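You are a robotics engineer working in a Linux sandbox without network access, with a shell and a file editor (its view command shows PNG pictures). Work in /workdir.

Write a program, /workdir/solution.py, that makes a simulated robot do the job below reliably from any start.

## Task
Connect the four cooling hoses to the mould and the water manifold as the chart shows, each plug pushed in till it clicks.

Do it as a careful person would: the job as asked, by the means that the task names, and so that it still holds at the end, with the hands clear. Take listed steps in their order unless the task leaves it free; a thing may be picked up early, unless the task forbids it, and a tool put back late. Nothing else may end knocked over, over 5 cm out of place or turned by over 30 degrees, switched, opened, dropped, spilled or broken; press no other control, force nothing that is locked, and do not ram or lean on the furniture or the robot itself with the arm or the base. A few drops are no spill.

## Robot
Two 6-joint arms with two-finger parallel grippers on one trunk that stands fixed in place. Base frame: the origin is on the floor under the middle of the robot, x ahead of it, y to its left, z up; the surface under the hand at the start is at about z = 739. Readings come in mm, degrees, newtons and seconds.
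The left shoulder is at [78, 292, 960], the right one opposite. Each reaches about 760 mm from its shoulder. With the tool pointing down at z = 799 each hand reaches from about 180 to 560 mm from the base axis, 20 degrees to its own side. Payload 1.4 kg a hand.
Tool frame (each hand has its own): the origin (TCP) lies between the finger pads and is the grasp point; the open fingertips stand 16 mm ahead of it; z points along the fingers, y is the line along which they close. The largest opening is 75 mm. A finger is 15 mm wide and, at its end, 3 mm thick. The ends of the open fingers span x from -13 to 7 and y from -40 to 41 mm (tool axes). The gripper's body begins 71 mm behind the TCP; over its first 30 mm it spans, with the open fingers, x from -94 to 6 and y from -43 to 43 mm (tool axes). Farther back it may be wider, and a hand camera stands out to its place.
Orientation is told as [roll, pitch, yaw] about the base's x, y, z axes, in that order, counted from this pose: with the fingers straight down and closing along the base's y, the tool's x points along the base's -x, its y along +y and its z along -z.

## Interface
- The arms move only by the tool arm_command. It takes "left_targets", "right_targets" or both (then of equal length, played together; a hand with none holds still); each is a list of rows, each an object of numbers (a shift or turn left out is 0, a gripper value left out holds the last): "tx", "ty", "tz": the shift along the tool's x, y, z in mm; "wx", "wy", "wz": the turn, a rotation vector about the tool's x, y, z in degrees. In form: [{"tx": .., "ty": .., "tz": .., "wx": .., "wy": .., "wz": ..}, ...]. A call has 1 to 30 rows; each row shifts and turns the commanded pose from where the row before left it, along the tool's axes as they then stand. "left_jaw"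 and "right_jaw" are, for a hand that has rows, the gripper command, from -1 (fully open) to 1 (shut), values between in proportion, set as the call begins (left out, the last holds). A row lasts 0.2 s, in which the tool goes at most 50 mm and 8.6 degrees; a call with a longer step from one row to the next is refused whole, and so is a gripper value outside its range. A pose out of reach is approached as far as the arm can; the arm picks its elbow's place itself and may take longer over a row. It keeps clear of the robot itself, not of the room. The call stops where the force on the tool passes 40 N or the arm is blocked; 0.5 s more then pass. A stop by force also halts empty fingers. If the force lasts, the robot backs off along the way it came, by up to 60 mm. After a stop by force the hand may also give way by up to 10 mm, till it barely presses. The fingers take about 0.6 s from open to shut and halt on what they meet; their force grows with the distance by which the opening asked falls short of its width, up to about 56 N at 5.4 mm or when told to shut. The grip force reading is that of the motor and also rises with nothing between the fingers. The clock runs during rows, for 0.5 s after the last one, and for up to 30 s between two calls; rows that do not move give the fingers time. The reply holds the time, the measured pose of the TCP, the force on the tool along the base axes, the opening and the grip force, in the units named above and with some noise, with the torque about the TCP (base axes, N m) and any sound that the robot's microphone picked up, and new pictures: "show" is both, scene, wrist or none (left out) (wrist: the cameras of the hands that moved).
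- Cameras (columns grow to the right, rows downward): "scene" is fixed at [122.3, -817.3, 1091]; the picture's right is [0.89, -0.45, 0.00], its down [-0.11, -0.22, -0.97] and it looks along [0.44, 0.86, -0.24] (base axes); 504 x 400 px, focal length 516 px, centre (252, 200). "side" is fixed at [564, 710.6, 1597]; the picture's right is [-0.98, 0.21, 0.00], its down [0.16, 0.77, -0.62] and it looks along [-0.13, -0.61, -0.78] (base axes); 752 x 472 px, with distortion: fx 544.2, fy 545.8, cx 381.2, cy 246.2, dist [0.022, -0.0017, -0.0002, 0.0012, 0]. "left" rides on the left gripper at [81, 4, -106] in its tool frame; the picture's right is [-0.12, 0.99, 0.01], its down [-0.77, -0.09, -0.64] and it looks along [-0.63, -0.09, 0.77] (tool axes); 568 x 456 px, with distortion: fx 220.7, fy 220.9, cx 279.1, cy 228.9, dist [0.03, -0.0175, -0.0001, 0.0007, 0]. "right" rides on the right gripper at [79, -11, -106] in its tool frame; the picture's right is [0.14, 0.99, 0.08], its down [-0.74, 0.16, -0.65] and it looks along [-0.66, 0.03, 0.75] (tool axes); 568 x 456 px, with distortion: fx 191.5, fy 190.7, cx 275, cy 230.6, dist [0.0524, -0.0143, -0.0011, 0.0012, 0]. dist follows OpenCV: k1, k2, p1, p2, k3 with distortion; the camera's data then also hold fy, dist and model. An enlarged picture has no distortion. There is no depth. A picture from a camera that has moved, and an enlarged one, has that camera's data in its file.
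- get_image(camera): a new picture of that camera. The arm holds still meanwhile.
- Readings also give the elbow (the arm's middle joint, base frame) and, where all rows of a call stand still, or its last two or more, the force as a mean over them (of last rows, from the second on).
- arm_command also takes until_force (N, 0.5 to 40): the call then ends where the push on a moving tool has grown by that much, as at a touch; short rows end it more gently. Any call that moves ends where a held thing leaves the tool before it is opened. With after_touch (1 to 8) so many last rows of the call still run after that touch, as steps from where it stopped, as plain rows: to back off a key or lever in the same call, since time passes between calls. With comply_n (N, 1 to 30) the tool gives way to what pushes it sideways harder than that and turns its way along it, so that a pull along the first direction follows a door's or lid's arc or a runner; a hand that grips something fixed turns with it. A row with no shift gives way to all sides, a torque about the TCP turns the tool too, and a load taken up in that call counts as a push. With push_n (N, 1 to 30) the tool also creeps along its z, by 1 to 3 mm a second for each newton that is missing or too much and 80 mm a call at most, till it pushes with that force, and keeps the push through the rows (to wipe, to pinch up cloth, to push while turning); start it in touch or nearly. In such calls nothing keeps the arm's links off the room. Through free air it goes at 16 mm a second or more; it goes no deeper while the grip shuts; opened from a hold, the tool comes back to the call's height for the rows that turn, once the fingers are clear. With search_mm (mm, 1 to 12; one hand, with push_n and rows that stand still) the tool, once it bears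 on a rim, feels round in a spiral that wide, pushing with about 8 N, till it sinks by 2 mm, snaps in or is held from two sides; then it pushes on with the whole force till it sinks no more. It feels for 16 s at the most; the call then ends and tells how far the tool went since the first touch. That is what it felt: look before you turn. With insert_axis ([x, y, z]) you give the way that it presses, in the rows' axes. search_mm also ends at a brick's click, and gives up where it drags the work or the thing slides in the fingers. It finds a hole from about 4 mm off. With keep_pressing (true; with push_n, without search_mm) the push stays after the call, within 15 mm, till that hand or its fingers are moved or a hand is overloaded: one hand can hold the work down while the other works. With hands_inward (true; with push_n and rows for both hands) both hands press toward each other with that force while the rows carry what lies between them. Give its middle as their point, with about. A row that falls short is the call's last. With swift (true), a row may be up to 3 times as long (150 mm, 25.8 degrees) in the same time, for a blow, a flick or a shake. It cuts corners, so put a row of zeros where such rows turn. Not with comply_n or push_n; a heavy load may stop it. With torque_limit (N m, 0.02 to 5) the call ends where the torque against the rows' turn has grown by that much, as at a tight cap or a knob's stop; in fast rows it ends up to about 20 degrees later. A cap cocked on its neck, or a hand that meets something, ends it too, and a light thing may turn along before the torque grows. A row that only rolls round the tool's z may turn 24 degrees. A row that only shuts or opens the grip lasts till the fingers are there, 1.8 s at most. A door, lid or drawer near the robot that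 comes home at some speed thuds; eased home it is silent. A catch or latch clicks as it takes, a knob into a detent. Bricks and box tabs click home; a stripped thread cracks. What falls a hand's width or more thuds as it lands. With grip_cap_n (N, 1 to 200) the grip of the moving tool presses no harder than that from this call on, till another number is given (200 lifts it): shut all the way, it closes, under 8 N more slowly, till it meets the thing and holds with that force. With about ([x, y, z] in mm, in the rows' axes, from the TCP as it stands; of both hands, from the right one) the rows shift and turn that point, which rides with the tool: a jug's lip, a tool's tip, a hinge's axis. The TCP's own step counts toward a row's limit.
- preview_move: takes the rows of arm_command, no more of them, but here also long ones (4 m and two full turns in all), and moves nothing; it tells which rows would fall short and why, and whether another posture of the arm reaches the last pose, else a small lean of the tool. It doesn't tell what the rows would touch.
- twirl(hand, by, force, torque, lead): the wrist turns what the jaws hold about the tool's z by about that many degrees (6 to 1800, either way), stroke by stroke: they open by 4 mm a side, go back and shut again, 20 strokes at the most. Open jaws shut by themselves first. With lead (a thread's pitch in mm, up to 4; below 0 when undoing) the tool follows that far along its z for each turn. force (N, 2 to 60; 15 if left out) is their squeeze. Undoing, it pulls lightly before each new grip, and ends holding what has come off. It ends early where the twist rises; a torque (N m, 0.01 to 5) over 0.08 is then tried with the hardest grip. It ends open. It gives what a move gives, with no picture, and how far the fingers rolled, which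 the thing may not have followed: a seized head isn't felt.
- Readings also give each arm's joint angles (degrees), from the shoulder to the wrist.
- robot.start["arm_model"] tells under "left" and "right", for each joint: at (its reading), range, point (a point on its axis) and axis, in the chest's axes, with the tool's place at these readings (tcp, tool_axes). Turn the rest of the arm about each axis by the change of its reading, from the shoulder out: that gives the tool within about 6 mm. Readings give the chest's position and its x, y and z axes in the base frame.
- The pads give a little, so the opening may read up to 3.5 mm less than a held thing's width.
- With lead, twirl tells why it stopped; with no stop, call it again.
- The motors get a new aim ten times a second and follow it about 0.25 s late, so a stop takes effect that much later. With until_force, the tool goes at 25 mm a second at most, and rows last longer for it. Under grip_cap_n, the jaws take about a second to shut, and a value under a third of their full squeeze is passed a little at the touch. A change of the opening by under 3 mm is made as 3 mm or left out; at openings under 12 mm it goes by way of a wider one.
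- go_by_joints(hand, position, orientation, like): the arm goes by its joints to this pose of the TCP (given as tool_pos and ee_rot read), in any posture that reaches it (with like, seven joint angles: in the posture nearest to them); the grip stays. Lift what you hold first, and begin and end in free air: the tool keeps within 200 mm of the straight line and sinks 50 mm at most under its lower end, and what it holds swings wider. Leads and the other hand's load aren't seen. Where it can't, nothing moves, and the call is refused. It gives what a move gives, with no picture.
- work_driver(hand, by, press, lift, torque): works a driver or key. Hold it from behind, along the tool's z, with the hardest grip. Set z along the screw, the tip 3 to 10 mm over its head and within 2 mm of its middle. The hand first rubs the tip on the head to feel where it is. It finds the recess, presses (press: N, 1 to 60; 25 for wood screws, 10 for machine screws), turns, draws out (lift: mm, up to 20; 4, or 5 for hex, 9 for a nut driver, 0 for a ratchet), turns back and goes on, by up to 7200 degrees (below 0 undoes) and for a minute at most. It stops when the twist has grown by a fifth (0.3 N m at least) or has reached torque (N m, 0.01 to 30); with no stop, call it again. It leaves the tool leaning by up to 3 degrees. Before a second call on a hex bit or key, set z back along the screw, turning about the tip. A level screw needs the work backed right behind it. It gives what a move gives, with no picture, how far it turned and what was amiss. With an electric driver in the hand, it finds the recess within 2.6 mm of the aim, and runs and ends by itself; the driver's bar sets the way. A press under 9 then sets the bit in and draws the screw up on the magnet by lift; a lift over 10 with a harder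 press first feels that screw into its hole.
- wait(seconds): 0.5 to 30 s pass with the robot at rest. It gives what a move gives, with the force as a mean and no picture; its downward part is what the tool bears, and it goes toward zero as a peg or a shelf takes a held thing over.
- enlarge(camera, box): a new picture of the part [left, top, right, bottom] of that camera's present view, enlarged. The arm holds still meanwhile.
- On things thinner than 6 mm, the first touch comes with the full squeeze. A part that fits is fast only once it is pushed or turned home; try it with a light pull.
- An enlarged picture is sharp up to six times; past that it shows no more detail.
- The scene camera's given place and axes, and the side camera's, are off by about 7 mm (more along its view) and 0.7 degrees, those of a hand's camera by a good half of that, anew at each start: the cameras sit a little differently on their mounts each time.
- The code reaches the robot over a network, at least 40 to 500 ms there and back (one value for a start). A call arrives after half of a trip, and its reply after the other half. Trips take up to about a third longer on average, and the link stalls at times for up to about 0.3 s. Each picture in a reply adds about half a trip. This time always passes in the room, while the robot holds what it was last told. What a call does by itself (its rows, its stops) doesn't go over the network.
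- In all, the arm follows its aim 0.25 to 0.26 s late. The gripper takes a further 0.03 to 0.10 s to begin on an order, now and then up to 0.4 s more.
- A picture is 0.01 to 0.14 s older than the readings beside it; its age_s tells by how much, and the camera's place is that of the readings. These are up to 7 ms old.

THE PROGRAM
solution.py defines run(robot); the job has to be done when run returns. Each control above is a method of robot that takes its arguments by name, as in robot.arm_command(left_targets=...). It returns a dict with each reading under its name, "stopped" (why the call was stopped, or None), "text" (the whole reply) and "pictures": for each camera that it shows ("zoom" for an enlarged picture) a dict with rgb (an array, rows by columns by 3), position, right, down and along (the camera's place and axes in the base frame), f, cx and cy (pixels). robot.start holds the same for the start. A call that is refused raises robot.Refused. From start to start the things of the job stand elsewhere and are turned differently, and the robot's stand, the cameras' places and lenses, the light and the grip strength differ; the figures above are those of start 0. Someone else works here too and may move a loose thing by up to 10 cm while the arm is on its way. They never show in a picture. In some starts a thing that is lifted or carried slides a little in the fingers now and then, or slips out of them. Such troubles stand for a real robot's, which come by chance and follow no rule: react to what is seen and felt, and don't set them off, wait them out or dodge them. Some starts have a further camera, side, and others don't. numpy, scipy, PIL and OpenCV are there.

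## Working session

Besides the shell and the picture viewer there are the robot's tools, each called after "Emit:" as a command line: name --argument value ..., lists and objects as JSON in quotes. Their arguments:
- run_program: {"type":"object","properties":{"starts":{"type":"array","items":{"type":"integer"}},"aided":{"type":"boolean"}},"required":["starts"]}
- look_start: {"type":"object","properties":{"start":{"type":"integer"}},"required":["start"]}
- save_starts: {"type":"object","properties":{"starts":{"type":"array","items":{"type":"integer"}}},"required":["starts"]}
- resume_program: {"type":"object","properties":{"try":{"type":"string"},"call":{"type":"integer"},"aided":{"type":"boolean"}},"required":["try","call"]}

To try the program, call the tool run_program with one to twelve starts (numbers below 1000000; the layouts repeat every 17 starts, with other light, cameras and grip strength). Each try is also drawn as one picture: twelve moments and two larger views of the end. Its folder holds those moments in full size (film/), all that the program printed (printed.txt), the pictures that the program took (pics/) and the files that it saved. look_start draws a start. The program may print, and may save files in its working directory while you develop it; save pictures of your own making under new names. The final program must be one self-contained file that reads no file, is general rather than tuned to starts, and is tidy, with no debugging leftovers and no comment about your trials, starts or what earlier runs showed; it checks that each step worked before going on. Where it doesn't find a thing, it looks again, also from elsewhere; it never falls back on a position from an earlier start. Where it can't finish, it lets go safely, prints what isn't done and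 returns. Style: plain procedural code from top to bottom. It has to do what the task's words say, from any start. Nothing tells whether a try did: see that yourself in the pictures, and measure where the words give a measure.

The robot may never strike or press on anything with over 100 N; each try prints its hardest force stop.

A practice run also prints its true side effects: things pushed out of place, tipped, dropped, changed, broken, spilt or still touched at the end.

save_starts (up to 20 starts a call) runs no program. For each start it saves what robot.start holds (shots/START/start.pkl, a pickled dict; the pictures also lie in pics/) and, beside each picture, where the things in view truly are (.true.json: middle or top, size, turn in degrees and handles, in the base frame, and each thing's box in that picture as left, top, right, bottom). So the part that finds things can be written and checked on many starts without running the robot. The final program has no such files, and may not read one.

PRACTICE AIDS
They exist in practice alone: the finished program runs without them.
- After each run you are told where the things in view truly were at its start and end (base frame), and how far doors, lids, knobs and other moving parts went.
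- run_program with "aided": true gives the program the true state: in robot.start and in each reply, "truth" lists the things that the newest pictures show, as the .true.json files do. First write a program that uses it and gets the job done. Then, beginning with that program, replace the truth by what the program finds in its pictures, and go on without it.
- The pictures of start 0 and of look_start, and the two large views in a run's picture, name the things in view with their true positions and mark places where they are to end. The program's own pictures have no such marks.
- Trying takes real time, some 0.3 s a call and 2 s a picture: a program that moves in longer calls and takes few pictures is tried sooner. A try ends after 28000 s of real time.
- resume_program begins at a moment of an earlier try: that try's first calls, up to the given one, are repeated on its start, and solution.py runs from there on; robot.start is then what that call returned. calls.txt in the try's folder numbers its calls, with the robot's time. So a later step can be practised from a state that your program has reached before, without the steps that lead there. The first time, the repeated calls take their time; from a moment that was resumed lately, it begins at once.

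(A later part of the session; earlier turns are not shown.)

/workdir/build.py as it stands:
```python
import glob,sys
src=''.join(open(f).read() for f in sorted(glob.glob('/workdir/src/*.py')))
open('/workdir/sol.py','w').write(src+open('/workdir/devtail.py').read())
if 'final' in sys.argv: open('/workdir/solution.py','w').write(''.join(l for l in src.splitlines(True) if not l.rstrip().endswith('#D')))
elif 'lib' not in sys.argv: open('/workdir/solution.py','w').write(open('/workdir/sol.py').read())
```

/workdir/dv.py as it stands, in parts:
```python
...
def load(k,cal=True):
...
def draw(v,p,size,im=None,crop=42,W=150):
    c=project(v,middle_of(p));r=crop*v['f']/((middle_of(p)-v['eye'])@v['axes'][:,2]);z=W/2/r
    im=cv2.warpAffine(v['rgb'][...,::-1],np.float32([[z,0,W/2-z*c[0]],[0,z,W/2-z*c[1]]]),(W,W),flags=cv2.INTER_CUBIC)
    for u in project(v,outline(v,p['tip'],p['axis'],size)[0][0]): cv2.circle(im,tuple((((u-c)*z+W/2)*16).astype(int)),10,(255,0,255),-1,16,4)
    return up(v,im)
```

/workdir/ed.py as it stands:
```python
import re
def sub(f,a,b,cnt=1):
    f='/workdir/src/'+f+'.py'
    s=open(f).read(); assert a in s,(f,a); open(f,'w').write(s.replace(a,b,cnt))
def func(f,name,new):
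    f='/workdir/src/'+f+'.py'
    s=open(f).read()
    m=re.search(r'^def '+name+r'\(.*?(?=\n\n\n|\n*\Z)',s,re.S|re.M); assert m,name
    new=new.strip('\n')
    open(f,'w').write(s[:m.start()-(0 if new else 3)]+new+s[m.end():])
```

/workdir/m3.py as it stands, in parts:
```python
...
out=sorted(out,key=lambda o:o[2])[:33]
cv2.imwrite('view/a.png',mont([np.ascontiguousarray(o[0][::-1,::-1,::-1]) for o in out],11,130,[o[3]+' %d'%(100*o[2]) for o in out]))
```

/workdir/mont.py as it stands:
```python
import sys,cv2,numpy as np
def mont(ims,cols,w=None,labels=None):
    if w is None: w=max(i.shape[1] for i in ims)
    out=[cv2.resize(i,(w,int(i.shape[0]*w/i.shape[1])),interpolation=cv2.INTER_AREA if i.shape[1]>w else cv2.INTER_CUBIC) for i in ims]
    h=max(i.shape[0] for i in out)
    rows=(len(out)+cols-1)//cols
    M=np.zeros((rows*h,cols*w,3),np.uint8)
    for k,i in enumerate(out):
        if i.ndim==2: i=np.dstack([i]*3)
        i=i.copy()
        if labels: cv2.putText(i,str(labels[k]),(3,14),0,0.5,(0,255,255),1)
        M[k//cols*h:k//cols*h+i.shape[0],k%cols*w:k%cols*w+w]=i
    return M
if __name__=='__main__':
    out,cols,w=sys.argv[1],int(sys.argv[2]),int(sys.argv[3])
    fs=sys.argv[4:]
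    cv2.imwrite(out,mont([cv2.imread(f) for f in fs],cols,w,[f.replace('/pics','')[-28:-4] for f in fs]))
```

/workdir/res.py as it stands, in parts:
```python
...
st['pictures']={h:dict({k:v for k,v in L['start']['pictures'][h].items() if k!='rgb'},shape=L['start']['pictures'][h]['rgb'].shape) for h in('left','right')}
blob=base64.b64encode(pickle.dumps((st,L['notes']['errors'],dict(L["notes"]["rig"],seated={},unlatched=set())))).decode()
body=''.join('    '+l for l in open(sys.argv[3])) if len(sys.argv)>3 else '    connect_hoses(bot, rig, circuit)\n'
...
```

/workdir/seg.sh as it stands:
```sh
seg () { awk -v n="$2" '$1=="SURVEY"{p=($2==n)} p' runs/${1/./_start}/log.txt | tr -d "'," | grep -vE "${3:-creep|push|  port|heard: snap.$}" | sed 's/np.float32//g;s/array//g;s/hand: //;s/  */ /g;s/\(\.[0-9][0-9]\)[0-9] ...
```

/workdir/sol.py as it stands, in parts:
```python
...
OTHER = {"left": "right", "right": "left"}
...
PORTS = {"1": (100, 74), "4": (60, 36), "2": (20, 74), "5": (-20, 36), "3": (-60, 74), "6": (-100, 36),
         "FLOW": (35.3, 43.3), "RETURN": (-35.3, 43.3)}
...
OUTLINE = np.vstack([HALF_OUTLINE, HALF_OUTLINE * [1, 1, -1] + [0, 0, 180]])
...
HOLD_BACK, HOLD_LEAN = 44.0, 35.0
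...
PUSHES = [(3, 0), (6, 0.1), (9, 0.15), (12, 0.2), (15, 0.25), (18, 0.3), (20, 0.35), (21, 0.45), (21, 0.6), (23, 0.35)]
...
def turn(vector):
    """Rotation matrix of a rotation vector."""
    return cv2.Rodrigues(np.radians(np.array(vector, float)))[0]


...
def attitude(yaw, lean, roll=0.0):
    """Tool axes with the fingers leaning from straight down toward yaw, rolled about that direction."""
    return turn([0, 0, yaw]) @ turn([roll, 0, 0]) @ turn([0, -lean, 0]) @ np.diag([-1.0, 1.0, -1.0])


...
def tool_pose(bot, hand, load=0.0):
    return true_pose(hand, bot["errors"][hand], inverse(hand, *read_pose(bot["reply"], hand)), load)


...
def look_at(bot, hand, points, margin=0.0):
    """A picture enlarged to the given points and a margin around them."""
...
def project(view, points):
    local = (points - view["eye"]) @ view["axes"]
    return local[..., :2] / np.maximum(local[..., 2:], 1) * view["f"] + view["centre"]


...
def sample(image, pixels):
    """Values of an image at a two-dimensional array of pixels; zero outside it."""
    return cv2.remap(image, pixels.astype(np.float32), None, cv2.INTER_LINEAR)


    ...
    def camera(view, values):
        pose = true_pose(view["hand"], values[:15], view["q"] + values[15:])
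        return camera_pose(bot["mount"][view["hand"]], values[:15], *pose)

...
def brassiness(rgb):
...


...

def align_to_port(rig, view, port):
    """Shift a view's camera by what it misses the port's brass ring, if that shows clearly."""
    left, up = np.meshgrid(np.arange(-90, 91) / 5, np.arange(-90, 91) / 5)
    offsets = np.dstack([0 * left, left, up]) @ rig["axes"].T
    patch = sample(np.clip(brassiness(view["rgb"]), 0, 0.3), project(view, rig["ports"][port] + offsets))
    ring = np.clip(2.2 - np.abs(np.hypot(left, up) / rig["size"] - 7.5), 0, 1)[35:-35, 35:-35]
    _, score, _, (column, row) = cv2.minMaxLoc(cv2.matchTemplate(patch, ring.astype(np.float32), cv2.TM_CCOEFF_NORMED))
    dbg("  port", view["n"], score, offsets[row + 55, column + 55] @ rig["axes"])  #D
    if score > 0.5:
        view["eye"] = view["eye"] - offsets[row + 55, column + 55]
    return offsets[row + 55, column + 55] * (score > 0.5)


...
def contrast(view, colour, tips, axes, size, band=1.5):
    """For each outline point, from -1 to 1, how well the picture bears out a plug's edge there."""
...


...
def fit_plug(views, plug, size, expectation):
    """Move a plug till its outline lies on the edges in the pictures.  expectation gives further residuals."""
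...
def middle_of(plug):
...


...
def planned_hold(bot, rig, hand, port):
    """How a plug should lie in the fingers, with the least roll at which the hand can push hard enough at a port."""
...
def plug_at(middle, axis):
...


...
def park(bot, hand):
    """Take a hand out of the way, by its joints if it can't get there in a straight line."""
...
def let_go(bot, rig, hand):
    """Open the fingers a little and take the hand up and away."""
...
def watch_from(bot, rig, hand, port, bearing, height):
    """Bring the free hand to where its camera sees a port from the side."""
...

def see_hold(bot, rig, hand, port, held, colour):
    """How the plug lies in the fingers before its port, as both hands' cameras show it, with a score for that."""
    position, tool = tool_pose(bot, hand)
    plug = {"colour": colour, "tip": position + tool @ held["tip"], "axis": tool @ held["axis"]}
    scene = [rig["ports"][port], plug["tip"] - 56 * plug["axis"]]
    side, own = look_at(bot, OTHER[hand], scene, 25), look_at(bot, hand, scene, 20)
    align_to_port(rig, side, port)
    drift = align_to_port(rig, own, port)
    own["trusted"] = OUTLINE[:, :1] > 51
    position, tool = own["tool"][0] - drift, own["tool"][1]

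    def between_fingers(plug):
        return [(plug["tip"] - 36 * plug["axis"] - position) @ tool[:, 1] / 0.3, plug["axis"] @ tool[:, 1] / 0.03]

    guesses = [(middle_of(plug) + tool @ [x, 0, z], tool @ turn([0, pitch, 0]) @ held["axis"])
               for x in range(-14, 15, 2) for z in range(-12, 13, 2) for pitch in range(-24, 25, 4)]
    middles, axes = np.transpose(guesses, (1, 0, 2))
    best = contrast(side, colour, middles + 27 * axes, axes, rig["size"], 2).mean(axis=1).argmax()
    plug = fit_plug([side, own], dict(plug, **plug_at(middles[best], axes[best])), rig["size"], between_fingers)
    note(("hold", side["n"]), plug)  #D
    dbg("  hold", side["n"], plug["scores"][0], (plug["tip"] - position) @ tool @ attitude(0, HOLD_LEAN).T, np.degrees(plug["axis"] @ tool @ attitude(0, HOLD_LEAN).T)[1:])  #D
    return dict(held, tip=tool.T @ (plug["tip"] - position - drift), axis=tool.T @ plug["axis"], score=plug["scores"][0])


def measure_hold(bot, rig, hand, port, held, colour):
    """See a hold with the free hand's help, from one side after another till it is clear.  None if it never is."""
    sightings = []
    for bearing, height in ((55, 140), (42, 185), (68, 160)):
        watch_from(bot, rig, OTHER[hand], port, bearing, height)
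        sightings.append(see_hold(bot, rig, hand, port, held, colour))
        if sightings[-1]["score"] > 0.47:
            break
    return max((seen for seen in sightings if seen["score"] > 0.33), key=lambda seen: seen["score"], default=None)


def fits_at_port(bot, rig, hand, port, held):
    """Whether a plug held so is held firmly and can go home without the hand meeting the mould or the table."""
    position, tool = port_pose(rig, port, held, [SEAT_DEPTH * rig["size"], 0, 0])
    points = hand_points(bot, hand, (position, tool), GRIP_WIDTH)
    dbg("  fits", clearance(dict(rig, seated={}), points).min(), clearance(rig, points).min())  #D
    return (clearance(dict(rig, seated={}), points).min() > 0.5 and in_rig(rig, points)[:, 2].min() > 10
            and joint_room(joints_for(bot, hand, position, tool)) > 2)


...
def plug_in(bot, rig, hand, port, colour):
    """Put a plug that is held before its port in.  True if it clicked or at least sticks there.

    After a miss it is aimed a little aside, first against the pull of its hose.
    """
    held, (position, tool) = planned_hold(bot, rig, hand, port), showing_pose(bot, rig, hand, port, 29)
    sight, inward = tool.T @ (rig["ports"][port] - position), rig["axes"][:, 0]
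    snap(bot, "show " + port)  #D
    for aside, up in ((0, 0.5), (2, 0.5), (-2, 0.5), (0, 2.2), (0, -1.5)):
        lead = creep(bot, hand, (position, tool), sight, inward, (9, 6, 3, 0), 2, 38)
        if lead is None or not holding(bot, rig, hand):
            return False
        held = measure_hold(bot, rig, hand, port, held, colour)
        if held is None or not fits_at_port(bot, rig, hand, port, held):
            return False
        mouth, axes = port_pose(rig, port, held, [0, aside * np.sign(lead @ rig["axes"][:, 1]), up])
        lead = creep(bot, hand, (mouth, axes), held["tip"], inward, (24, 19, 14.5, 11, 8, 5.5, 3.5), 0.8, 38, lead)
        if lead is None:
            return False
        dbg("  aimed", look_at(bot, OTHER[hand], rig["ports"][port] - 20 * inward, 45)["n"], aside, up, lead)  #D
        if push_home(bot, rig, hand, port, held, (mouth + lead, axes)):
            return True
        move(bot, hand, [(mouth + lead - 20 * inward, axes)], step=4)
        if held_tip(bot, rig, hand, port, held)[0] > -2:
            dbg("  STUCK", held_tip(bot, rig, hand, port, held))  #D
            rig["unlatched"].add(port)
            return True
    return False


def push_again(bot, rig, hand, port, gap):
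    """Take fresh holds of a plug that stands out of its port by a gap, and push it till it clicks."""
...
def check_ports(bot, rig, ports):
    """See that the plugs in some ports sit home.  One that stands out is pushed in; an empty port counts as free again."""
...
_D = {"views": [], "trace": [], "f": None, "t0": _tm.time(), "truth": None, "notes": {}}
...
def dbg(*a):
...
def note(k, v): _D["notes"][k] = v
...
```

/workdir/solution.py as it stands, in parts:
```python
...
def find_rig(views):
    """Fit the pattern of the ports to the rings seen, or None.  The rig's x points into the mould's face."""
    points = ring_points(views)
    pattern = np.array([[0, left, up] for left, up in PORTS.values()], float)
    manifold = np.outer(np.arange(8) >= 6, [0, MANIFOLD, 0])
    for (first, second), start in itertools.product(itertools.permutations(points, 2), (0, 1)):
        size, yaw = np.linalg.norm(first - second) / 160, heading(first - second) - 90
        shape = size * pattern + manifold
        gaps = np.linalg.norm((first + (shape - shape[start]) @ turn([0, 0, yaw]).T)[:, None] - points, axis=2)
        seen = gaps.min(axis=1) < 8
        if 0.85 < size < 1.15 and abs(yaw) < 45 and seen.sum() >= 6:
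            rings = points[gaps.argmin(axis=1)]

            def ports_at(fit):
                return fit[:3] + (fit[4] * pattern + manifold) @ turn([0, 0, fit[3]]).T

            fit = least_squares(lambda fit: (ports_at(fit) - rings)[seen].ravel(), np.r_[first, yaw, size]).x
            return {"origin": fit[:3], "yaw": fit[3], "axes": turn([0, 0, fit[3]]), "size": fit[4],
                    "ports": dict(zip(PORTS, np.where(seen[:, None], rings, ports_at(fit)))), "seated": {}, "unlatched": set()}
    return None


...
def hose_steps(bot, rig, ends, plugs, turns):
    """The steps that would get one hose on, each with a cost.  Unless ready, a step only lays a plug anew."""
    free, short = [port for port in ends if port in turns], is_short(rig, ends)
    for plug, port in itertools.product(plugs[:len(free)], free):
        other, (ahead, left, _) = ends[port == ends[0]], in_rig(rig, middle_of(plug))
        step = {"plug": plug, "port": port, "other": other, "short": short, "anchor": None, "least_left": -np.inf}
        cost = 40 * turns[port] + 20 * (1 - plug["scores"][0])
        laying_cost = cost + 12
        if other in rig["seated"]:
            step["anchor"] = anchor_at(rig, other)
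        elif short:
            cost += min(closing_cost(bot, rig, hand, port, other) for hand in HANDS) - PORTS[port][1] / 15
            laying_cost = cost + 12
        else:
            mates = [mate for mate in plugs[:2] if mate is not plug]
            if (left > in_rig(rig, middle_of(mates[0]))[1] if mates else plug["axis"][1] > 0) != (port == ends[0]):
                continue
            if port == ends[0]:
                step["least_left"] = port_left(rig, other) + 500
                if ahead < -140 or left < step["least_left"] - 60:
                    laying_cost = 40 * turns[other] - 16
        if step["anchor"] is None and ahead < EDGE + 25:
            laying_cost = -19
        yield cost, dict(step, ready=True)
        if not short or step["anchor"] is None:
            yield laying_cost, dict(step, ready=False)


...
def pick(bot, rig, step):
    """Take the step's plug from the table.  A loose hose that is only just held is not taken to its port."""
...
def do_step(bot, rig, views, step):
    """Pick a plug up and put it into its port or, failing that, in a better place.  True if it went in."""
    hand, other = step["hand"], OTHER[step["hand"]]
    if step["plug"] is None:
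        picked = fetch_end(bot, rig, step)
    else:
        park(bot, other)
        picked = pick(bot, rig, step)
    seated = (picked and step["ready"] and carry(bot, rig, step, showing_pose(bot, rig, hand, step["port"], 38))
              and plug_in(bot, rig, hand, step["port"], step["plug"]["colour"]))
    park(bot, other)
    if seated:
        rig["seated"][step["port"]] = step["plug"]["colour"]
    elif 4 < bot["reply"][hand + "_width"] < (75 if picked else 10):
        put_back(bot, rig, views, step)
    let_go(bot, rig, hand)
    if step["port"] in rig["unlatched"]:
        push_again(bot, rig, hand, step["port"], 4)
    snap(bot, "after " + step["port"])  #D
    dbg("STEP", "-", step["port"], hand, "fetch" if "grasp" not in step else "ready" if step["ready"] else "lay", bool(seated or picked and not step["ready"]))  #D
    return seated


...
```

Emit:
resume_program --try "021_start9" --call 317 --aided true

```text
start 9: the program ran to its end; ended at 613 s after 62 calls; force stops 0; side effects: none; picture: runs/025_start9/film.png
truly, at the start (base frame, mm): blue hose middle [371.0, -95.0, 741.0]; blue hose plug middle [327.0, 178.0, 745.0], turned -160.0 degrees; blue hose plug middle [314.0, -368.0, 745.0], turned -24.0 degrees; red hose middle [444.0, -36.0, 741.0]; red hose plug middle [484.0, 236.0, 746.0], turned 16.0 degrees; red hose plug middle [395.0, -307.0, 745.0], turned 167.0 degrees; yellow hose middle [485.0, 185.0, 745.0]; yellow hose plug middle [512.0, 335.0, 745.0], turned 175.0 degrees; yellow hose plug middle [450.0, 36.0, 745.0], turned -17.0 degrees; green hose middle [450.0, -170.0, 742.0]; green hose plug middle [466.0, -28.0, 745.0], turned -6.0 degrees; green hose plug middle [440.0, -311.0, 745.0],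 turned 178.0 degrees
truly, at the end (base frame, mm): blue hose middle [371.0, -95.0, 741.0]; blue hose plug middle [327.0, 178.0, 745.0], turned -160.0 degrees; blue hose plug middle [314.0, -368.0, 745.0], turned -24.0 degrees; red hose middle [443.0, -36.0, 741.0]; red hose plug middle [482.0, 236.0, 745.0], turned -6.0 degrees; red hose plug middle [395.0, -307.0, 745.0], turned 169.0 degrees; yellow hose middle [401.0, -26.0, 785.0]; yellow hose plug middle [479.0, 34.0, 814.0], turned 91.0 degrees; yellow hose plug middle [481.0, -90.0, 775.0], turned 90.0 degrees; green hose middle [400.0, -31.0, 794.0]; green hose plug middle [480.0, -7.0, 776.0], turned 93.0 degrees; green hose plug middle [481.0, -50.0, 815.0], turned 125.0 degrees
```

```bash
cd /workdir && grep -v creep runs/025_start9/log.txt | cut -c1-200; cat > b3.py <<'E'
hand, port = "right", "5"
full = PUSHES[:]
del PUSHES[5:]
ok = plug_in(bot, rig, hand, port, "green")
PUSHES[:] = full
dbg("plug_in", ok, rig["unlatched"])
park(bot, "left")
rig["seated"][port] = "green"
let_go(bot, rig, hand)
if port in rig["unlatched"]:
    push_again(bot, rig, hand, port, 4)
dbg(rig["unlatched"], check_ports(bot, rig, [port]))
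E
CALL=317 python3 res.py 021_start9 "{'2':'yellow','6':'yellow','3':'green'}" b3.py
```

```text
  port 0 0.94 [ 0.  -2.6 -0.4]
  port 1 0.83 [-0. -2.  0.]
  hold 0 0.54 [43.2  0.5 -4.9] [1.  3.9]
  fits 1.69 1.69
  aimed 2 0 0.5 [ 6.2 -6.  -1.3]
  entered [2.3 0.9 1.2]
  push 3 [2.6 1.2 0.8] 6.02
  push 6 [3.9 0.8 0.3] 9.12
  push 9 [7.4 0.5 1. ] 8.69
  push 12 [ 8.4 -0.   0.5] 9.97
  push 15 [ 9.3 -0.3  0.3] 13.61
  push 18 [10.6 -0.9 -0.1] 20.42
  push 20 [11.2 -1.3 -0.7] 26.56
  push 21 [11.4 -1.2 -0. ] 23.21
  push 21 [11.5 -1.3 -0.1] 23.18
  push 23 [12.  -2.2 -0.3] 34.2
  eased [11.7  1.2  2.4] False 23
  STUCK [8.3 3.4 3.7]
plug_in True {'5'}
  shut 3 [-0.1  0.6 -0.3] [-0.4  0.4 -0.2] 17.5
  entered [7.6 1.9 1.4]
  push 3 [9.  0.  0.4] 4.46
  push 6 [ 9.1 -0.6  0.2] 5.61
  push 9 [ 9.3 -1.1 -0.3] 10.29
  push 12 [ 9.4 -1.8 -0.5] 11.67
  push 15 [ 9.5 -2.3 -0.9] 15.26
   !! t 600.0 call 54 ['heard: snap']
  push 18 [11.1 -2.9 -0.9] 15.94
  eased [10.6  0.7  1.9] True 18
  seated 5 [(0.62, 1.9), (0.74, 0.6)]
set() True
real time 521.55 cpu 1.36 calls 62
time at that call 514.6
```

Emit:
resume_program --try "021_start9" --call 317 --aided true

```text
start 9: the program ran to its end; ended at 605 s after 58 calls; force stops 0; side effects: none; picture: runs/026_start9/film.png
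truly, at the start (base frame, mm): blue hose middle [371.0, -95.0, 741.0]; blue hose plug middle [327.0, 178.0, 745.0], turned -160.0 degrees; blue hose plug middle [314.0, -368.0, 745.0], turned -24.0 degrees; red hose middle [444.0, -36.0, 741.0]; red hose plug middle [484.0, 236.0, 746.0], turned 16.0 degrees; red hose plug middle [395.0, -307.0, 745.0], turned 167.0 degrees; yellow hose middle [485.0, 185.0, 745.0]; yellow hose plug middle [512.0, 335.0, 745.0], turned 175.0 degrees; yellow hose plug middle [450.0, 36.0, 745.0], turned -17.0 degrees; green hose middle [450.0, -170.0, 742.0]; green hose plug middle [466.0, -28.0, 745.0], turned -6.0 degrees; green hose plug middle [440.0, -311.0, 745.0], turned 178.0 degrees
truly, at the end (base frame, mm): blue hose middle [371.0, -95.0, 741.0]; blue hose plug middle [327.0, 178.0, 745.0], turned -160.0 degrees; blue hose plug middle [314.0, -368.0, 745.0], turned -24.0 degrees; red hose middle [443.0, -36.0, 741.0]; red hose plug middle [482.0, 236.0, 745.0], turned -6.0 degrees; red hose plug middle [395.0, -307.0, 745.0], turned 169.0 degrees; yellow hose middle [402.0, -26.0, 785.0]; yellow hose plug middle [479.0, 34.0, 814.0], turned 91.0 degrees; yellow hose plug middle [481.0, -90.0, 775.0], turned 90.0 degrees; green hose middle [400.0, -31.0, 794.0]; green hose plug middle [480.0, -7.0, 776.0], turned 93.0 degrees; green hose plug middle [481.0, -50.0, 815.0], turned 124.0 degrees
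```

```bash
cd /workdir && grep -v creep runs/026_start9/log.txt | cut -c1-200
```

```text
  port 0 0.92 [ 0.  -2.6 -0.4]
  port 1 0.79 [ 0.  -1.8  0.2]
  hold 0 0.53 [43.3  0.5 -5. ] [0.9 3.9]
  fits 1.8 1.8
  aimed 2 0 0.5 [ 5.6 -5.3 -1.7]
  entered [2.3 0.8 0.5]
  push 3 [2.4 1.  0.4] 5.47
  push 6 [ 4.2  0.8 -0.4] 6.48
  push 9 [ 7.2  0.3 -0.1] 9.02
  push 12 [ 8.3 -0.1 -0.6] 13.52
  push 15 [ 9.3 -1.  -1. ] 18.57
  eased [9.5 0.8 1.3] False 15
  STUCK [6.3 3.5 3.4]
plug_in True {'5'}
  shut 3 [ 0.3  0.5 -1. ] [-0.   0.4 -0.9] 17.5
  entered [7.5 1.8 1.6]
  push 3 [ 8.7 -0.3  0.8] 2.27
  push 6 [ 9.  -0.9  0.6] 5.36
  push 9 [ 9.1 -1.3 -0. ] 8.89
  push 12 [ 9.2 -1.9 -0.6] 12.68
  push 15 [ 9.3 -2.5 -0.8] 19.72
  push 18 [ 9.6 -3.2 -0.4] 15.67
  push 20 [11.1 -3.2 -0.5] 15.64
   !! t 592.1 call 50 ['heard: snap']
  push 21 [13.6 -3.9 -0.9] 18.17
  eased [12.8  0.3  1.5] True 21
  seated 5 [(0.58, 1.3), (0.75, 0.6)]
set() True
real time 101.37 cpu 1.31 calls 58
```

```bash
cd /workdir && python3 build.py; . ./seg.sh; W=170; for s in "021.2 97" "021.20 116" "021.10 88" "021.12 84" "021.14 60" "021.28 91"; do echo "== $s"; seg $s "creep|SURV|options|above|push|heard: snap.$"; done
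```

```text
== 021.2 97
 behind 102 [ -75.9 -391. 6.9] 1.18 0.97 0.81 [0 35.0 0 44.0 7 30]
 shut 103 [-0.1 1. 0.1] [-0.5 -0.3 0.5] 16.9
 port 104 0.92 [ 0. -2.8 -0.4]
 port 105 0.74 [ 0. -2. 1.]
 hold 104 0.47 [ 40.5 0.3 -24.1] [ 0.5 -18.3]
 fits 17.89 17.89
 entered (np.float64(0.0) 0.5) [1.3 0.4 0. ] [6.2 1.3 4.7]
 eased [ 1.1 0.7 -0.4] False 12
 port 107 0.92 [-0. -2.2 -0.4]
 port 108 0.74 [ 0. -2. 1.]
 hold 107 0.47 [ 40.3 0.2 -23.6] [ 0.3 -17.9]
 fits 17.62 17.62
 entered (np.float64(2.0) 0.5) [1. 2.6 0.5] [6.1 1. 4.9]
 eased [1.2 2.8 0.2] False 12
 port 110 0.92 [-0. -2.6 -0.4]
 port 111 0.74 [ 0. -2. 1.2]
 hold 110 0.48 [ 40.5 0.2 -23.5] [ 0.3 -17.6]
 fits 17.69 17.69
 entered (np.float64(-2.0) 0.5) [ 1.2 -0.9 -0.6] [5.7 0.4 3.5]
 eased [ 1.1 -0.6 -2. ] False 12
 port 113 0.92 [0. 0.2 0. ]
 port 114 0.75 [ 0. -2. 1.]
 hold 113 0.46 [ 40.6 0.2 -22.9] [ 0.4 -17. ]
 port 115 0.91 [ 0. -1.4 -0.6]
 port 116 0.75 [ 0. -2. 1.]
 hold 115 0.64 [42.4 0.5 -5.7] [0.7 2. ]
 fits 8.26 8.26
 entered (np.float64(-0.0) 2.2) [1. 0.8 1.8] [4.1 0.6 1.4]
 eased [12.3 0.7 0.8] True 18
STEP - 3 right ready True
== 021.20 116
 lay FLOW r [-169.2 -323.6 9.4] (144 ([ -80. -323.6 9.7]) -93 left 16)
 behind 121 [-172.7 -354.3 9.1] 5.0 0.95 0.63 [0 35.0 0 44.0 7 30]
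 shut 122 [-1.5 -0.3 -2.9] [-2.6 -0.3 -1.4] 17.3
 port 123 0.92 [-0. 2.2 -0.2]
 port 124 0.73 [-0. -0.4 0.8]
 hold 123 0.69 [ 42.9 -0.2 -11.1] [-0.2 -4.4]
 fits 17.32 17.32
 entered (np.float64(-0.0) 0.5) [ 0.8 1.1 -1.6] [-8.1 -4.9 -1.4]
 eased [ 1. 1.7 -4.8] False 12
 port 126 0.92 [ 0. 2. -0.4]
 port 127 0.7 [0. 0. 0.8]
 hold 126 0.77 [43.1 -0.2 -3.2] [-0.2 10.3]
 fits 5.75 5.75
 entered (np.float64(-2.0) 0.5) [ 0.7 -2.6 -0.3] [-9.2 -5.5 -2.1]
 eased [-0.3 -2.9 -1.1] False 12
 port 129 0.92 [-0. 1.8 -0.2]
 port 130 0.62 [-0. -0.6 0.8]
 hold 129 0.77 [44. -0.3 -3.2] [-0.3 10.5]
 fits 6.34 6.34
 entered (np.float64(2.0) 0.5) [ 3.1 1.9 -0.5] [-9. -4.2 -2.4]
 eased [14.6 1.3 -0.2] True 21
STEP - FLOW left ready True
== 021.10 88
 lay 5 r [ 47.8 -473.4 8.3] (676 ([-120. -373.4 9.7]) -77 left 10)
 lay 5 r [ -36.5 -212. 8.4] (701 ([ -80. -212. 9.7]) 93 right 16)
 lay 5 l [ -36.5 -212. 8.4] (701 ([ -80. -212. 9.7]) 93 right 16)
 behind 93 [ 64.9 -496.7 6.4] 1.03 0.92 0.77 [0 35.0 0 44.0 7 30]
 shut 94 [0.5 0.1 0.7] [-0.1 -1.6 0.9] 17.5
 port 95 0.95 [ 0. -3.2 -0.4]
 port 96 0.9 [-0. -2. 0.8]
 hold 95 0.69 [45.6 0.3 -7.5] [ 0.5 -0.5]
 fits -0.01 -0.01
STEP - 5 right ready False
== 021.12 84
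 hose 88 28 (([-168.3 -59.2 22. ]) 0 15 144)
 astride 90 [ 2.5 2.1 -1.9]
 gripped 7.0
 aim [106.4 32. ]
 air 91 (([-231.5 52.2 82.5]) ([-76.3 75.4 -51. ]) ([ 28.6 -45.5]) [(0.84) (0.99)])
 aim [76.4 80.3]
 air 93 (([-197.5 80.1 130.8]) ([-23.5 34.4 -7.1]) ([ 8.8 -29.1]) [(0.96) (0.89)])
 shut 95 [-0.3 -1.3 -0.7] [-0.4 -1.5 -0.6] 17.4
 shut 96 [0. 0.5 0.4] [0.3 0.7 0.4] 17.1
 port 97 0.94 [-0. -1.8 -0.2]
 port 98 0.21 [-0. -2. -0.6]
 hold 97 0.52 [ 42.5 0.8 -28.3] [ 1.3 -32. ]
 fits 23.46 12.45
STEP - 5 right fetch False
 seated 3 [(0.76 -0.3) (0.8 -1.9)]
== 021.14 60
 hose 64 28 (([-196.6 32.5 22. ]) 0 60 168)
 astride 66 [ 2.5 0.4 -1.3]
 gripped 0.0
STEP - 6 left fetch False
 seated 2 [(0.17 1.5) (0.73 -0.1)]
== 021.28 91
 hose 95 28 (([-109.8 -10. 22. ]) 0 40 72)
 astride 97 [ 3.1 -1.6 -2.3]
 gripped 11.7
 aim [-107.8 27. ]
 air 98 (([-189.1 -196.6 26.2]) ([-42.6 -54.7 -84.1]) ([-35.3 -33.7]) [(0.99) (0.99)])
 aim [-69.8 63.9]
 air 100 (([ -85.1 -208. 144.8]) ([-25.4 47.7 36.3]) ([-6. -4.2]) [(0.40) (0.58)])
 shut 102 [ 0.2 0.7 -0.5] [0.1 0.3 0.4] 16.9
 shut 103 [-0.8 0.7 -1.9] [ 0.7 0.5 -0.4] 16.5
 port 104 0.94 [-0. 1.4 0. ]
 port 105 0.83 [-0. 1.8 -0.4]
 hold 104 0.45 [ 43.4 0.2 -24.9] [ 0.4 -13.4]
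 port 106 0.94 [ 0. -0.2 -0.2]
 port 107 0.83 [-0. 1.8 -0.4]
 hold 106 0.65 [47.8 -0.8 -7.6] [-1.2 2.2]
 fits 14.02 14.02
 entered (np.float64(0.0) 0.5) [ 1.2 -0.2 0.2] [-3.3 7.5 -5.1]
 eased [12.5 -0.3 1.1] True 21
STEP - 3 left fetch True
```

```bash
cd /workdir && cat hs.py | head -30; cat > hv.py <<'E'
from dv import *
ims=[]
for a in sys.argv[2:]:
    r,ns=a.split('=');bot,V,L=load(r.replace('.','_start'));rig=L['notes']['rig']
    for n in map(int,ns.split(',')):
        p=L['notes'][('hold',n)];v=V[n];v['rgb']=v['rgb']
        port=min(PORTS,key=lambda k:np.linalg.norm(rig['ports'][k]-29*rig['axes'][:,0]-p['tip']))
        sol._D['f']=open(os.devnull,'w');align_to_port(rig,v,port)
        im=draw(v,p,rig['size'],crop=60,W=330)
        im=np.ascontiguousarray(im);cv2.putText(im,'%s %d %.2f'%(r,n,p['scores'][0]),(3,14),0,0.5,(255,255,255),1)
        ims.append(im)
c=int(sys.argv[1])
while len(ims)%c: ims.append(0*ims[0])
cv2.imwrite('view/a.png',np.vstack([np.hstack(ims[i:i+c]) for i in range(0,len(ims),c)]))
E
python3 hv.py 3 021.2=104,115 021.12=97 021.28=104,106 021.20=123
```

```text
import sys,glob,re
F=[];P=[]
for r in sys.argv[1:]:
  for d in sorted(glob.glob(f'runs/{r}_start*')):
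    h=None;e=[]
    for l in open(d+'/log.txt'):
        w=l.replace('[',' ').replace(']',' ').split()
        if not w: continue
        if w[0]=='hold' and h is None: h=(float(w[3]),float(w[5]),float(w[7]))
        if w[0]=='eased': e.append(w[-1] if w[-2]=='True' else 'x')
        if w[0]=='STEP':
            if h: (F if w[4]=='fetch' else P).append('%s%s:%.0f/%.0f/%.0f=%s'%(w[2][0],w[3][0],*h,','.join(e)))
            h=None;e=[]
print('fetch',*F);print('pick',*P)
```

View /workdir/view/a.png

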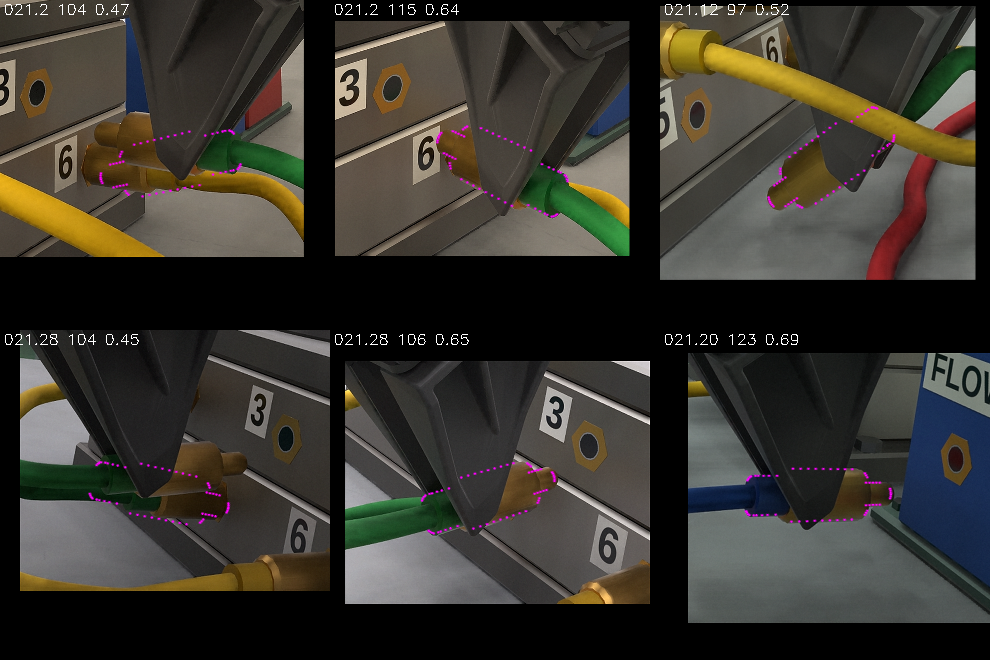

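```bash
cd /workdir && cat > e5.py <<'E'
from ed import *
func('d_rig','align_to_port','''def align_to_port(rig, view, port):
    """Shift a view's camera and tool by what it misses the port's brass ring.  False if that doesn't show clearly."""
    left, up = np.meshgrid(np.arange(-90, 91) / 5, np.arange(-90, 91) / 5)
    offsets = np.dstack([0 * left, left, up]) @ rig["axes"].T
    patch = sample(np.clip(brassiness(view["rgb"]), 0, 0.3), project(view, rig["ports"][port] + offsets))
    ring = np.float32(np.clip(2.2 - np.abs(np.hypot(left, up) / rig["size"] - 7.5), 0, 1)[35:-35, 35:-35])
    _, score, _, (column, row) = cv2.minMaxLoc(cv2.matchTemplate(patch, ring, cv2.TM_CCOEFF_NORMED))
    dbg("  port", view["n"], score, offsets[row + 55, column + 55] @ rig["axes"])  #D
    miss = offsets[row + 55, column + 55] * (score > 0.5)
    view.update(eye=view["eye"] - miss, tool=(view["tool"][0] - miss, view["tool"][1]))
    return score > 0.5
''')
func('g_act','see_hold','''def fit_hold(rig, sides, own, held, colour):
    """Fit a plug between the fingers to pictures from its side and one by the hand's own camera."""
    position, tool = own["tool"]

    def between_fingers(plug):
        return [(plug["tip"] - 36 * plug["axis"] - position) @ tool[:, 1] / 0.3, plug["axis"] @ tool[:, 1] / 0.03]

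    guesses = [(position + tool @ (middle_of(held) + [x, 0, z]), tool @ turn([0, pitch, 0]) @ held["axis"])
               for x in range(-14, 15, 2) for z in range(-12, 13, 2) for pitch in range(-28, 29, 4)]
    middles, axes = np.transpose(guesses, (1, 0, 2))
    best = sum(contrast(side, colour, middles + 27 * axes, axes, rig["size"], 2).mean(axis=1) for side in sides).argmax()
    guess = dict(plug_at(middles[best], axes[best]), colour=colour)
    return fit_plug(sides + [dict(own, trusted=OUTLINE[:, :1] > 51)], guess, rig["size"], between_fingers)
''')
func('g_act','measure_hold','''def measure_hold(bot, rig, hand, port, held, colour):
    """How the plug lies in the fingers before its port, as the free hand sees it from several sides.  None if unclear."""
    position, tool = tool_pose(bot, hand)
    scene, sides = [rig["ports"][port], position + tool @ (held["tip"] - 56 * held["axis"])], []
    for bearing, height in ((68, 160), (55, 140), (42, 185)):
        watch_from(bot, rig, OTHER[hand], port, bearing, height)
        sides.append(look_at(bot, OTHER[hand], scene, 25))
    sides, own = [side for side in sides if align_to_port(rig, side, port)] or sides, look_at(bot, hand, scene, 20)
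    position, tool = own["tool"]
    align_to_port(rig, own, port)
    plug = fit_hold(rig, sides, own, held, colour)
    for side in sides: note(("hold", side["n"]), plug)  #D
    dbg("  hold", sides[0]["n"], max(plug["scores"][:-1]), (plug["tip"] - own["tool"][0]) @ tool @ attitude(0, HOLD_LEAN).T, np.degrees(plug["axis"] @ tool @ attitude(0, HOLD_LEAN).T)[1:], *plug["scores"])  #D
    if max(plug["scores"][:-1]) < 0.35:
        return None
    return dict(held, tip=tool.T @ (plug["tip"] - position), axis=tool.T @ plug["axis"])
''')
sub('g_act','points).min() > 0.5 and in_rig','points).min() > -0.8 and in_rig')
sub('g_act','((0, 0.5), (2, 0.5), (-2, 0.5), (0, 2.2), (0, -1.5))','((0, 0.5), (1.7, 0.5), (-1.7, 0.5), (0, 2.2), (0, -1.3))')
E
python3 e5.py; python3 build.py; cat > m5.py <<'E'
from dv import *
for r,ns,own,port,hand in (("021.2",(113,115),116,"3","right"),("021.28",(104,106),107,"3","left")):
    bot,V,L=load(r.replace('.','_start'));rig=L['notes']['rig']
    for n in ns+(own,): V[n]['rgb']=V[n]['rgb'];align_to_port(rig,V[n],port)
    t=time.time()
    p=fit_hold(rig,[V[n] for n in ns],V[own],planned_hold(bot,rig,hand,port),'green');P,R=V[own]['tool']
    print((p['tip']-P)@R@attitude(0,35).T,np.degrees(p['axis']@R@attitude(0,35).T)[1:],p['scores'],time.time()-t)
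E
python3 m5.py; grep -h "  port" runs/021_start*/log.txt | awk '$3<0.6' | wc -l;  grep -h "  port" runs/021_start*/log.txt | wc -l
```

```text
  port 113 0.92 [0.  0.2 0. ]
  port 115 0.91 [ 0.  -1.4 -0.6]
  port 116 0.75 [ 0. -2.  1.]
[42.4  0.7 -5.8] [1.  1.9] [np.float32(0.45318583), np.float32(0.64118844), np.float32(0.55699384)] 0.33852338790893555
  port 104 0.94 [-0.   1.4  0. ]
  port 106 0.94 [ 0.  -0.2 -0.2]
  port 107 0.83 [-0.   1.8 -0.4]
[48.6 -1.2 -7.6] [-1.6  2.2] [np.float32(0.45099962), np.float32(0.6942444), np.float32(0.5659781)] 0.3327648639678955
2
210
```

```bash
cd /workdir && . ./seg.sh; W=230; for s in "021.12 101" "021.20 81" "021.20 110" "021.16 115" "021.16 122" "021.16 129" "021.16 136" "021.16 143" "021.16 150"; do echo "== $s"; seg $s "creep|push|  port|above.*array|heard: snap.$"; done
```

```text
== 021.12 101
SURVEY 101 call 323 4 [(b -119 313 8 86 100) (b -151 -258 9 -95 98) (r -112 -368 9 -107 98) (r -177 156 10 119 98) (g -186 27 9 105 95)]
options [(8 5 r True 27) (20 5 r True -61) (50 5 l True -61) (53 FLOW r False -258) (55 FLOW l False -258) (62 FLOW l True -258)]
 above 105 None
STEP - 5 right ready False
 seated 3 [(0.76 -1.3) (0.81 -1.5)]
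== 021.20 81
SURVEY 81 call 225 4 [(b -169 -323 10 -98 99) (r -124 -421 10 -105 97) (b -138 246 9 80 96) (r -55 121 9 71 95) (g -63 -418 9 -88 93) (g -94 -135 8 90 88)]
options [(11 3 l True -418) (12 5 l True -418) (13 3 r True -418) (15 5 r True -418) (24 3 r False -418) (25 3 r True -135)]
 above 85 None
STEP - 3 left ready False
== 021.20 110
SURVEY 110 call 368 4 [(b -169 -324 9 -98 98) (r -124 -421 10 -105 97) (b -138 245 8 80 96) (r -56 119 9 71 95)]
options [(6 FLOW l True -324) (15 FLOW r False -324) (15 FLOW l False -324) (25 4 l False 119) (53 RETURN r False -421) (55 RETURN l True -421)]
 behind 115 [-172.3 -352.7 10.3] 3.73 0.95 0.69 [0 35.0 0 44.0 7 30]
 held back [-13.9 -1.7 -0.8]
STEP - FLOW left lay False
== 021.16 115
SURVEY 115 call 407 4 [(r -183 -366 9 -96 100) (b -113 210 9 75 99) (r -152 181 10 84 98)]
options [(-16 4 l False 181) (-11 4 r False 181) (12 RETURN r False -366) (16 RETURN l False -366) (53 4 r True 181) (75 4 l True 181)]
 lay 4 l [-151.9 180.6 9.7] (124 ([-120. 300.6 9.7]) 87 left 16)
 behind 120 [-149.7 207.5 12.2] 3.92 1.0 0.93 [0 15 0 30 7 30]
 shut 121 [-1.6 -0.2 -2.7] [-1.6 5. -2.6] 16.7
STEP - 4 left lay True
== 021.16 122
SURVEY 122 call 434 4 [(b -108 208 9 71 99) (r -121 302 8 83 98) (r -185 -240 9 -99 98)]
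options [(15 RETURN l False -240) (15 RETURN r False -240) (43 4 l True 302) (53 4 l False 302) (99 1 l True 208) (109 1 l False 208)]
 lay RETURN l [-185.4 -239.9 9.4] (243 ([-120. -319.9 9.7]) -73 right 10)
 lay RETURN r [-185.4 -239.9 9.4] (177 ([-120. -359.9 9.7]) -73 right 16)
 behind 127 [-189.5 -265.3 7.1] -5.47 0.97 0.97 [180 0 0 26 7 30]
 shut 128 [ 0.4 0.2 -3. ] [ 1.3 5.6 -2.8] 16.7
STEP - RETURN right lay True
== 021.16 129
SURVEY 129 call 461 4 [(r -121 -359 9 -76 99) (b -108 208 9 74 99) (r -150 178 10 81 97)]
options [(-4 4 l False 178) (-3 4 r False 178) (1 RETURN r True -359) (12 RETURN r False -359) (20 RETURN l False -359) (53 4 r True 178)]
 lay 4 l [-150. 177.6 9.8] (124 ([-120. 297.6 9.7]) 87 left 16)
 lay 4 r [-150. 177.6 9.8] (1980 ([-120. -122.4 9.7]) 67 right 16)
 behind 134 [-147.5 205.3 11.6] 4.23 1.0 0.93 [0 15 0 30 7 30]
 shut 135 [-0.9 -0.3 -4. ] [-0.7 5.2 -3.6] 17.1
STEP - 4 left lay True
== 021.16 136
SURVEY 136 call 488 4 [(r -119 303 8 84 98) (b -109 208 9 74 98) (r -168 -240 9 -94 97)]
options [(25 RETURN l False -240) (31 RETURN r False -240) (43 4 l True 303) (53 4 l False 303) (101 1 l True 208) (111 1 l False 208)]
 lay RETURN l [-168.2 -240. 9.4] (233 ([-120. -320. 9.7]) -73 right 10)
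 behind 141 [-168.6 -266.2 10.2] 1.15 0.94 0.81 [0 33 8 34 7 22]
 shut 142 [-0.5 -0.4 -3.3] [-3.2 2.3 -1.1] 16.4
STEP - RETURN left lay True
== 021.16 143
SURVEY 143 call 515 4 [(r -145 215 9 81 99) (b -109 208 9 74 99) (r -102 -317 9 -70 99)]
options [(-16 4 l False 215) (-11 4 r False 215) (1 RETURN r True -317) (12 RETURN r False -317) (15 RETURN l False -317) (44 4 l True 215)]
 lay 4 l [-144.6 214.6 9.3] (84 ([-120. 294.6 9.7]) 87 left 16)
 behind 148 [-141.7 242.1 12.3] 2.98 1.0 0.8 [0 33 0 34 7 30]
 shut 149 [-1.7 -0.5 -1.5] [-1.7 1.6 -1. ] 16.7
STEP - 4 left lay True
== 021.16 150
SURVEY 150 call 542 4 [(b -109 208 9 74 99) (r -119 298 8 84 98) (r -159 -245 9 -90 98)]
options [(43 4 l True 298) (49 RETURN l False -245) (51 RETURN r False -245) (53 4 l False 298) (101 1 l True 208) (112 1 l False 208)]
 behind 155 [-118.8 324.6 11.1] -0.4 1.0 0.75 [0 35.0 0 44.0 7 30]
 shut 156 [-0.9 0.1 -0.9] [-0.9 4.9 -0.5] 16.7
 hold 157 0.66 [42.7 -0.3 -8.2] [-0.3 -2.4]
 fits 10.6 7.5
 entered (np.float64(-0.0) 0.5) [1.5 0. 0.3] [ 0.7 -3.1 -0.5]
 eased [11.4 0. 0.5] True 18
STEP - 4 left ready True
```

```bash
cd /workdir && cat > e6.py <<'E'
from ed import *
sub('f_plan','''                if ahead < -140 or left < step["least_left"] - 60:''','''                if (ahead < -140 or left < step["least_left"] - 60) and port not in rig["handled"]:''')
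sub('d_rig','''"seated": {}, "unlatched": set()}''','''
                    "seated": {}, "unlatched": set(), "handled": set()}''')
sub('d_rig','''ports_at(fit)))), 
''','''ports_at(fit)))),
''')
sub('z_run','''        picked = pick(bot, rig, step)
''','''        picked = pick(bot, rig, step)
    if picked:
        rig["handled"].add(step["port"])
''')
E
python3 e6.py; sed -i 's/unlatched=set())/unlatched=set(),handled=set())/' res.py; python3 build.py; grep -n -A3 'return {"origin"' solution.py; cat c5.py | head -20
```

```text
542:            return {"origin": fit[:3], "yaw": fit[3], "axes": turn([0, 0, fit[3]]), "size": fit[4],
543-                    "ports": dict(zip(PORTS, np.where(seen[:, None], rings, ports_at(fit)))),
544-                    "seated": {}, "unlatched": set(), "handled": set()}
545-    return None
from dv import *
C={'yellow':['2','6'],'green':['5','3'],'red':['4','RETURN'],'blue':['1','FLOW']}
for k in eval(sys.argv[1]):
    bot,V,L=load(k);rig=pickle.load(open(f'data/r{k}.pkl','rb'));t=time.time()
    print(k,' | '.join(' '.join('%s:%s'%(p[0],'-' if reach_cost(bot,rig,h,p)==np.inf else abs(planned_hold(bot,rig,h,p)['roll'])) for p in PORTS) for h in HANDS))
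    if len(sys.argv)>2: continue
    P=distinct([p for v in V[40:44] for p in loose_plugs(rig,v)]);t1=time.time()
    print(len(P),end=' ')
    st=choose_step(bot,rig,C,V[40:44],P,[]);t2=time.time()
    print('   ->',st['port'],st['hand'],st['ready'],'%.1f %.1f'%(t1-t,t2-t1))
```

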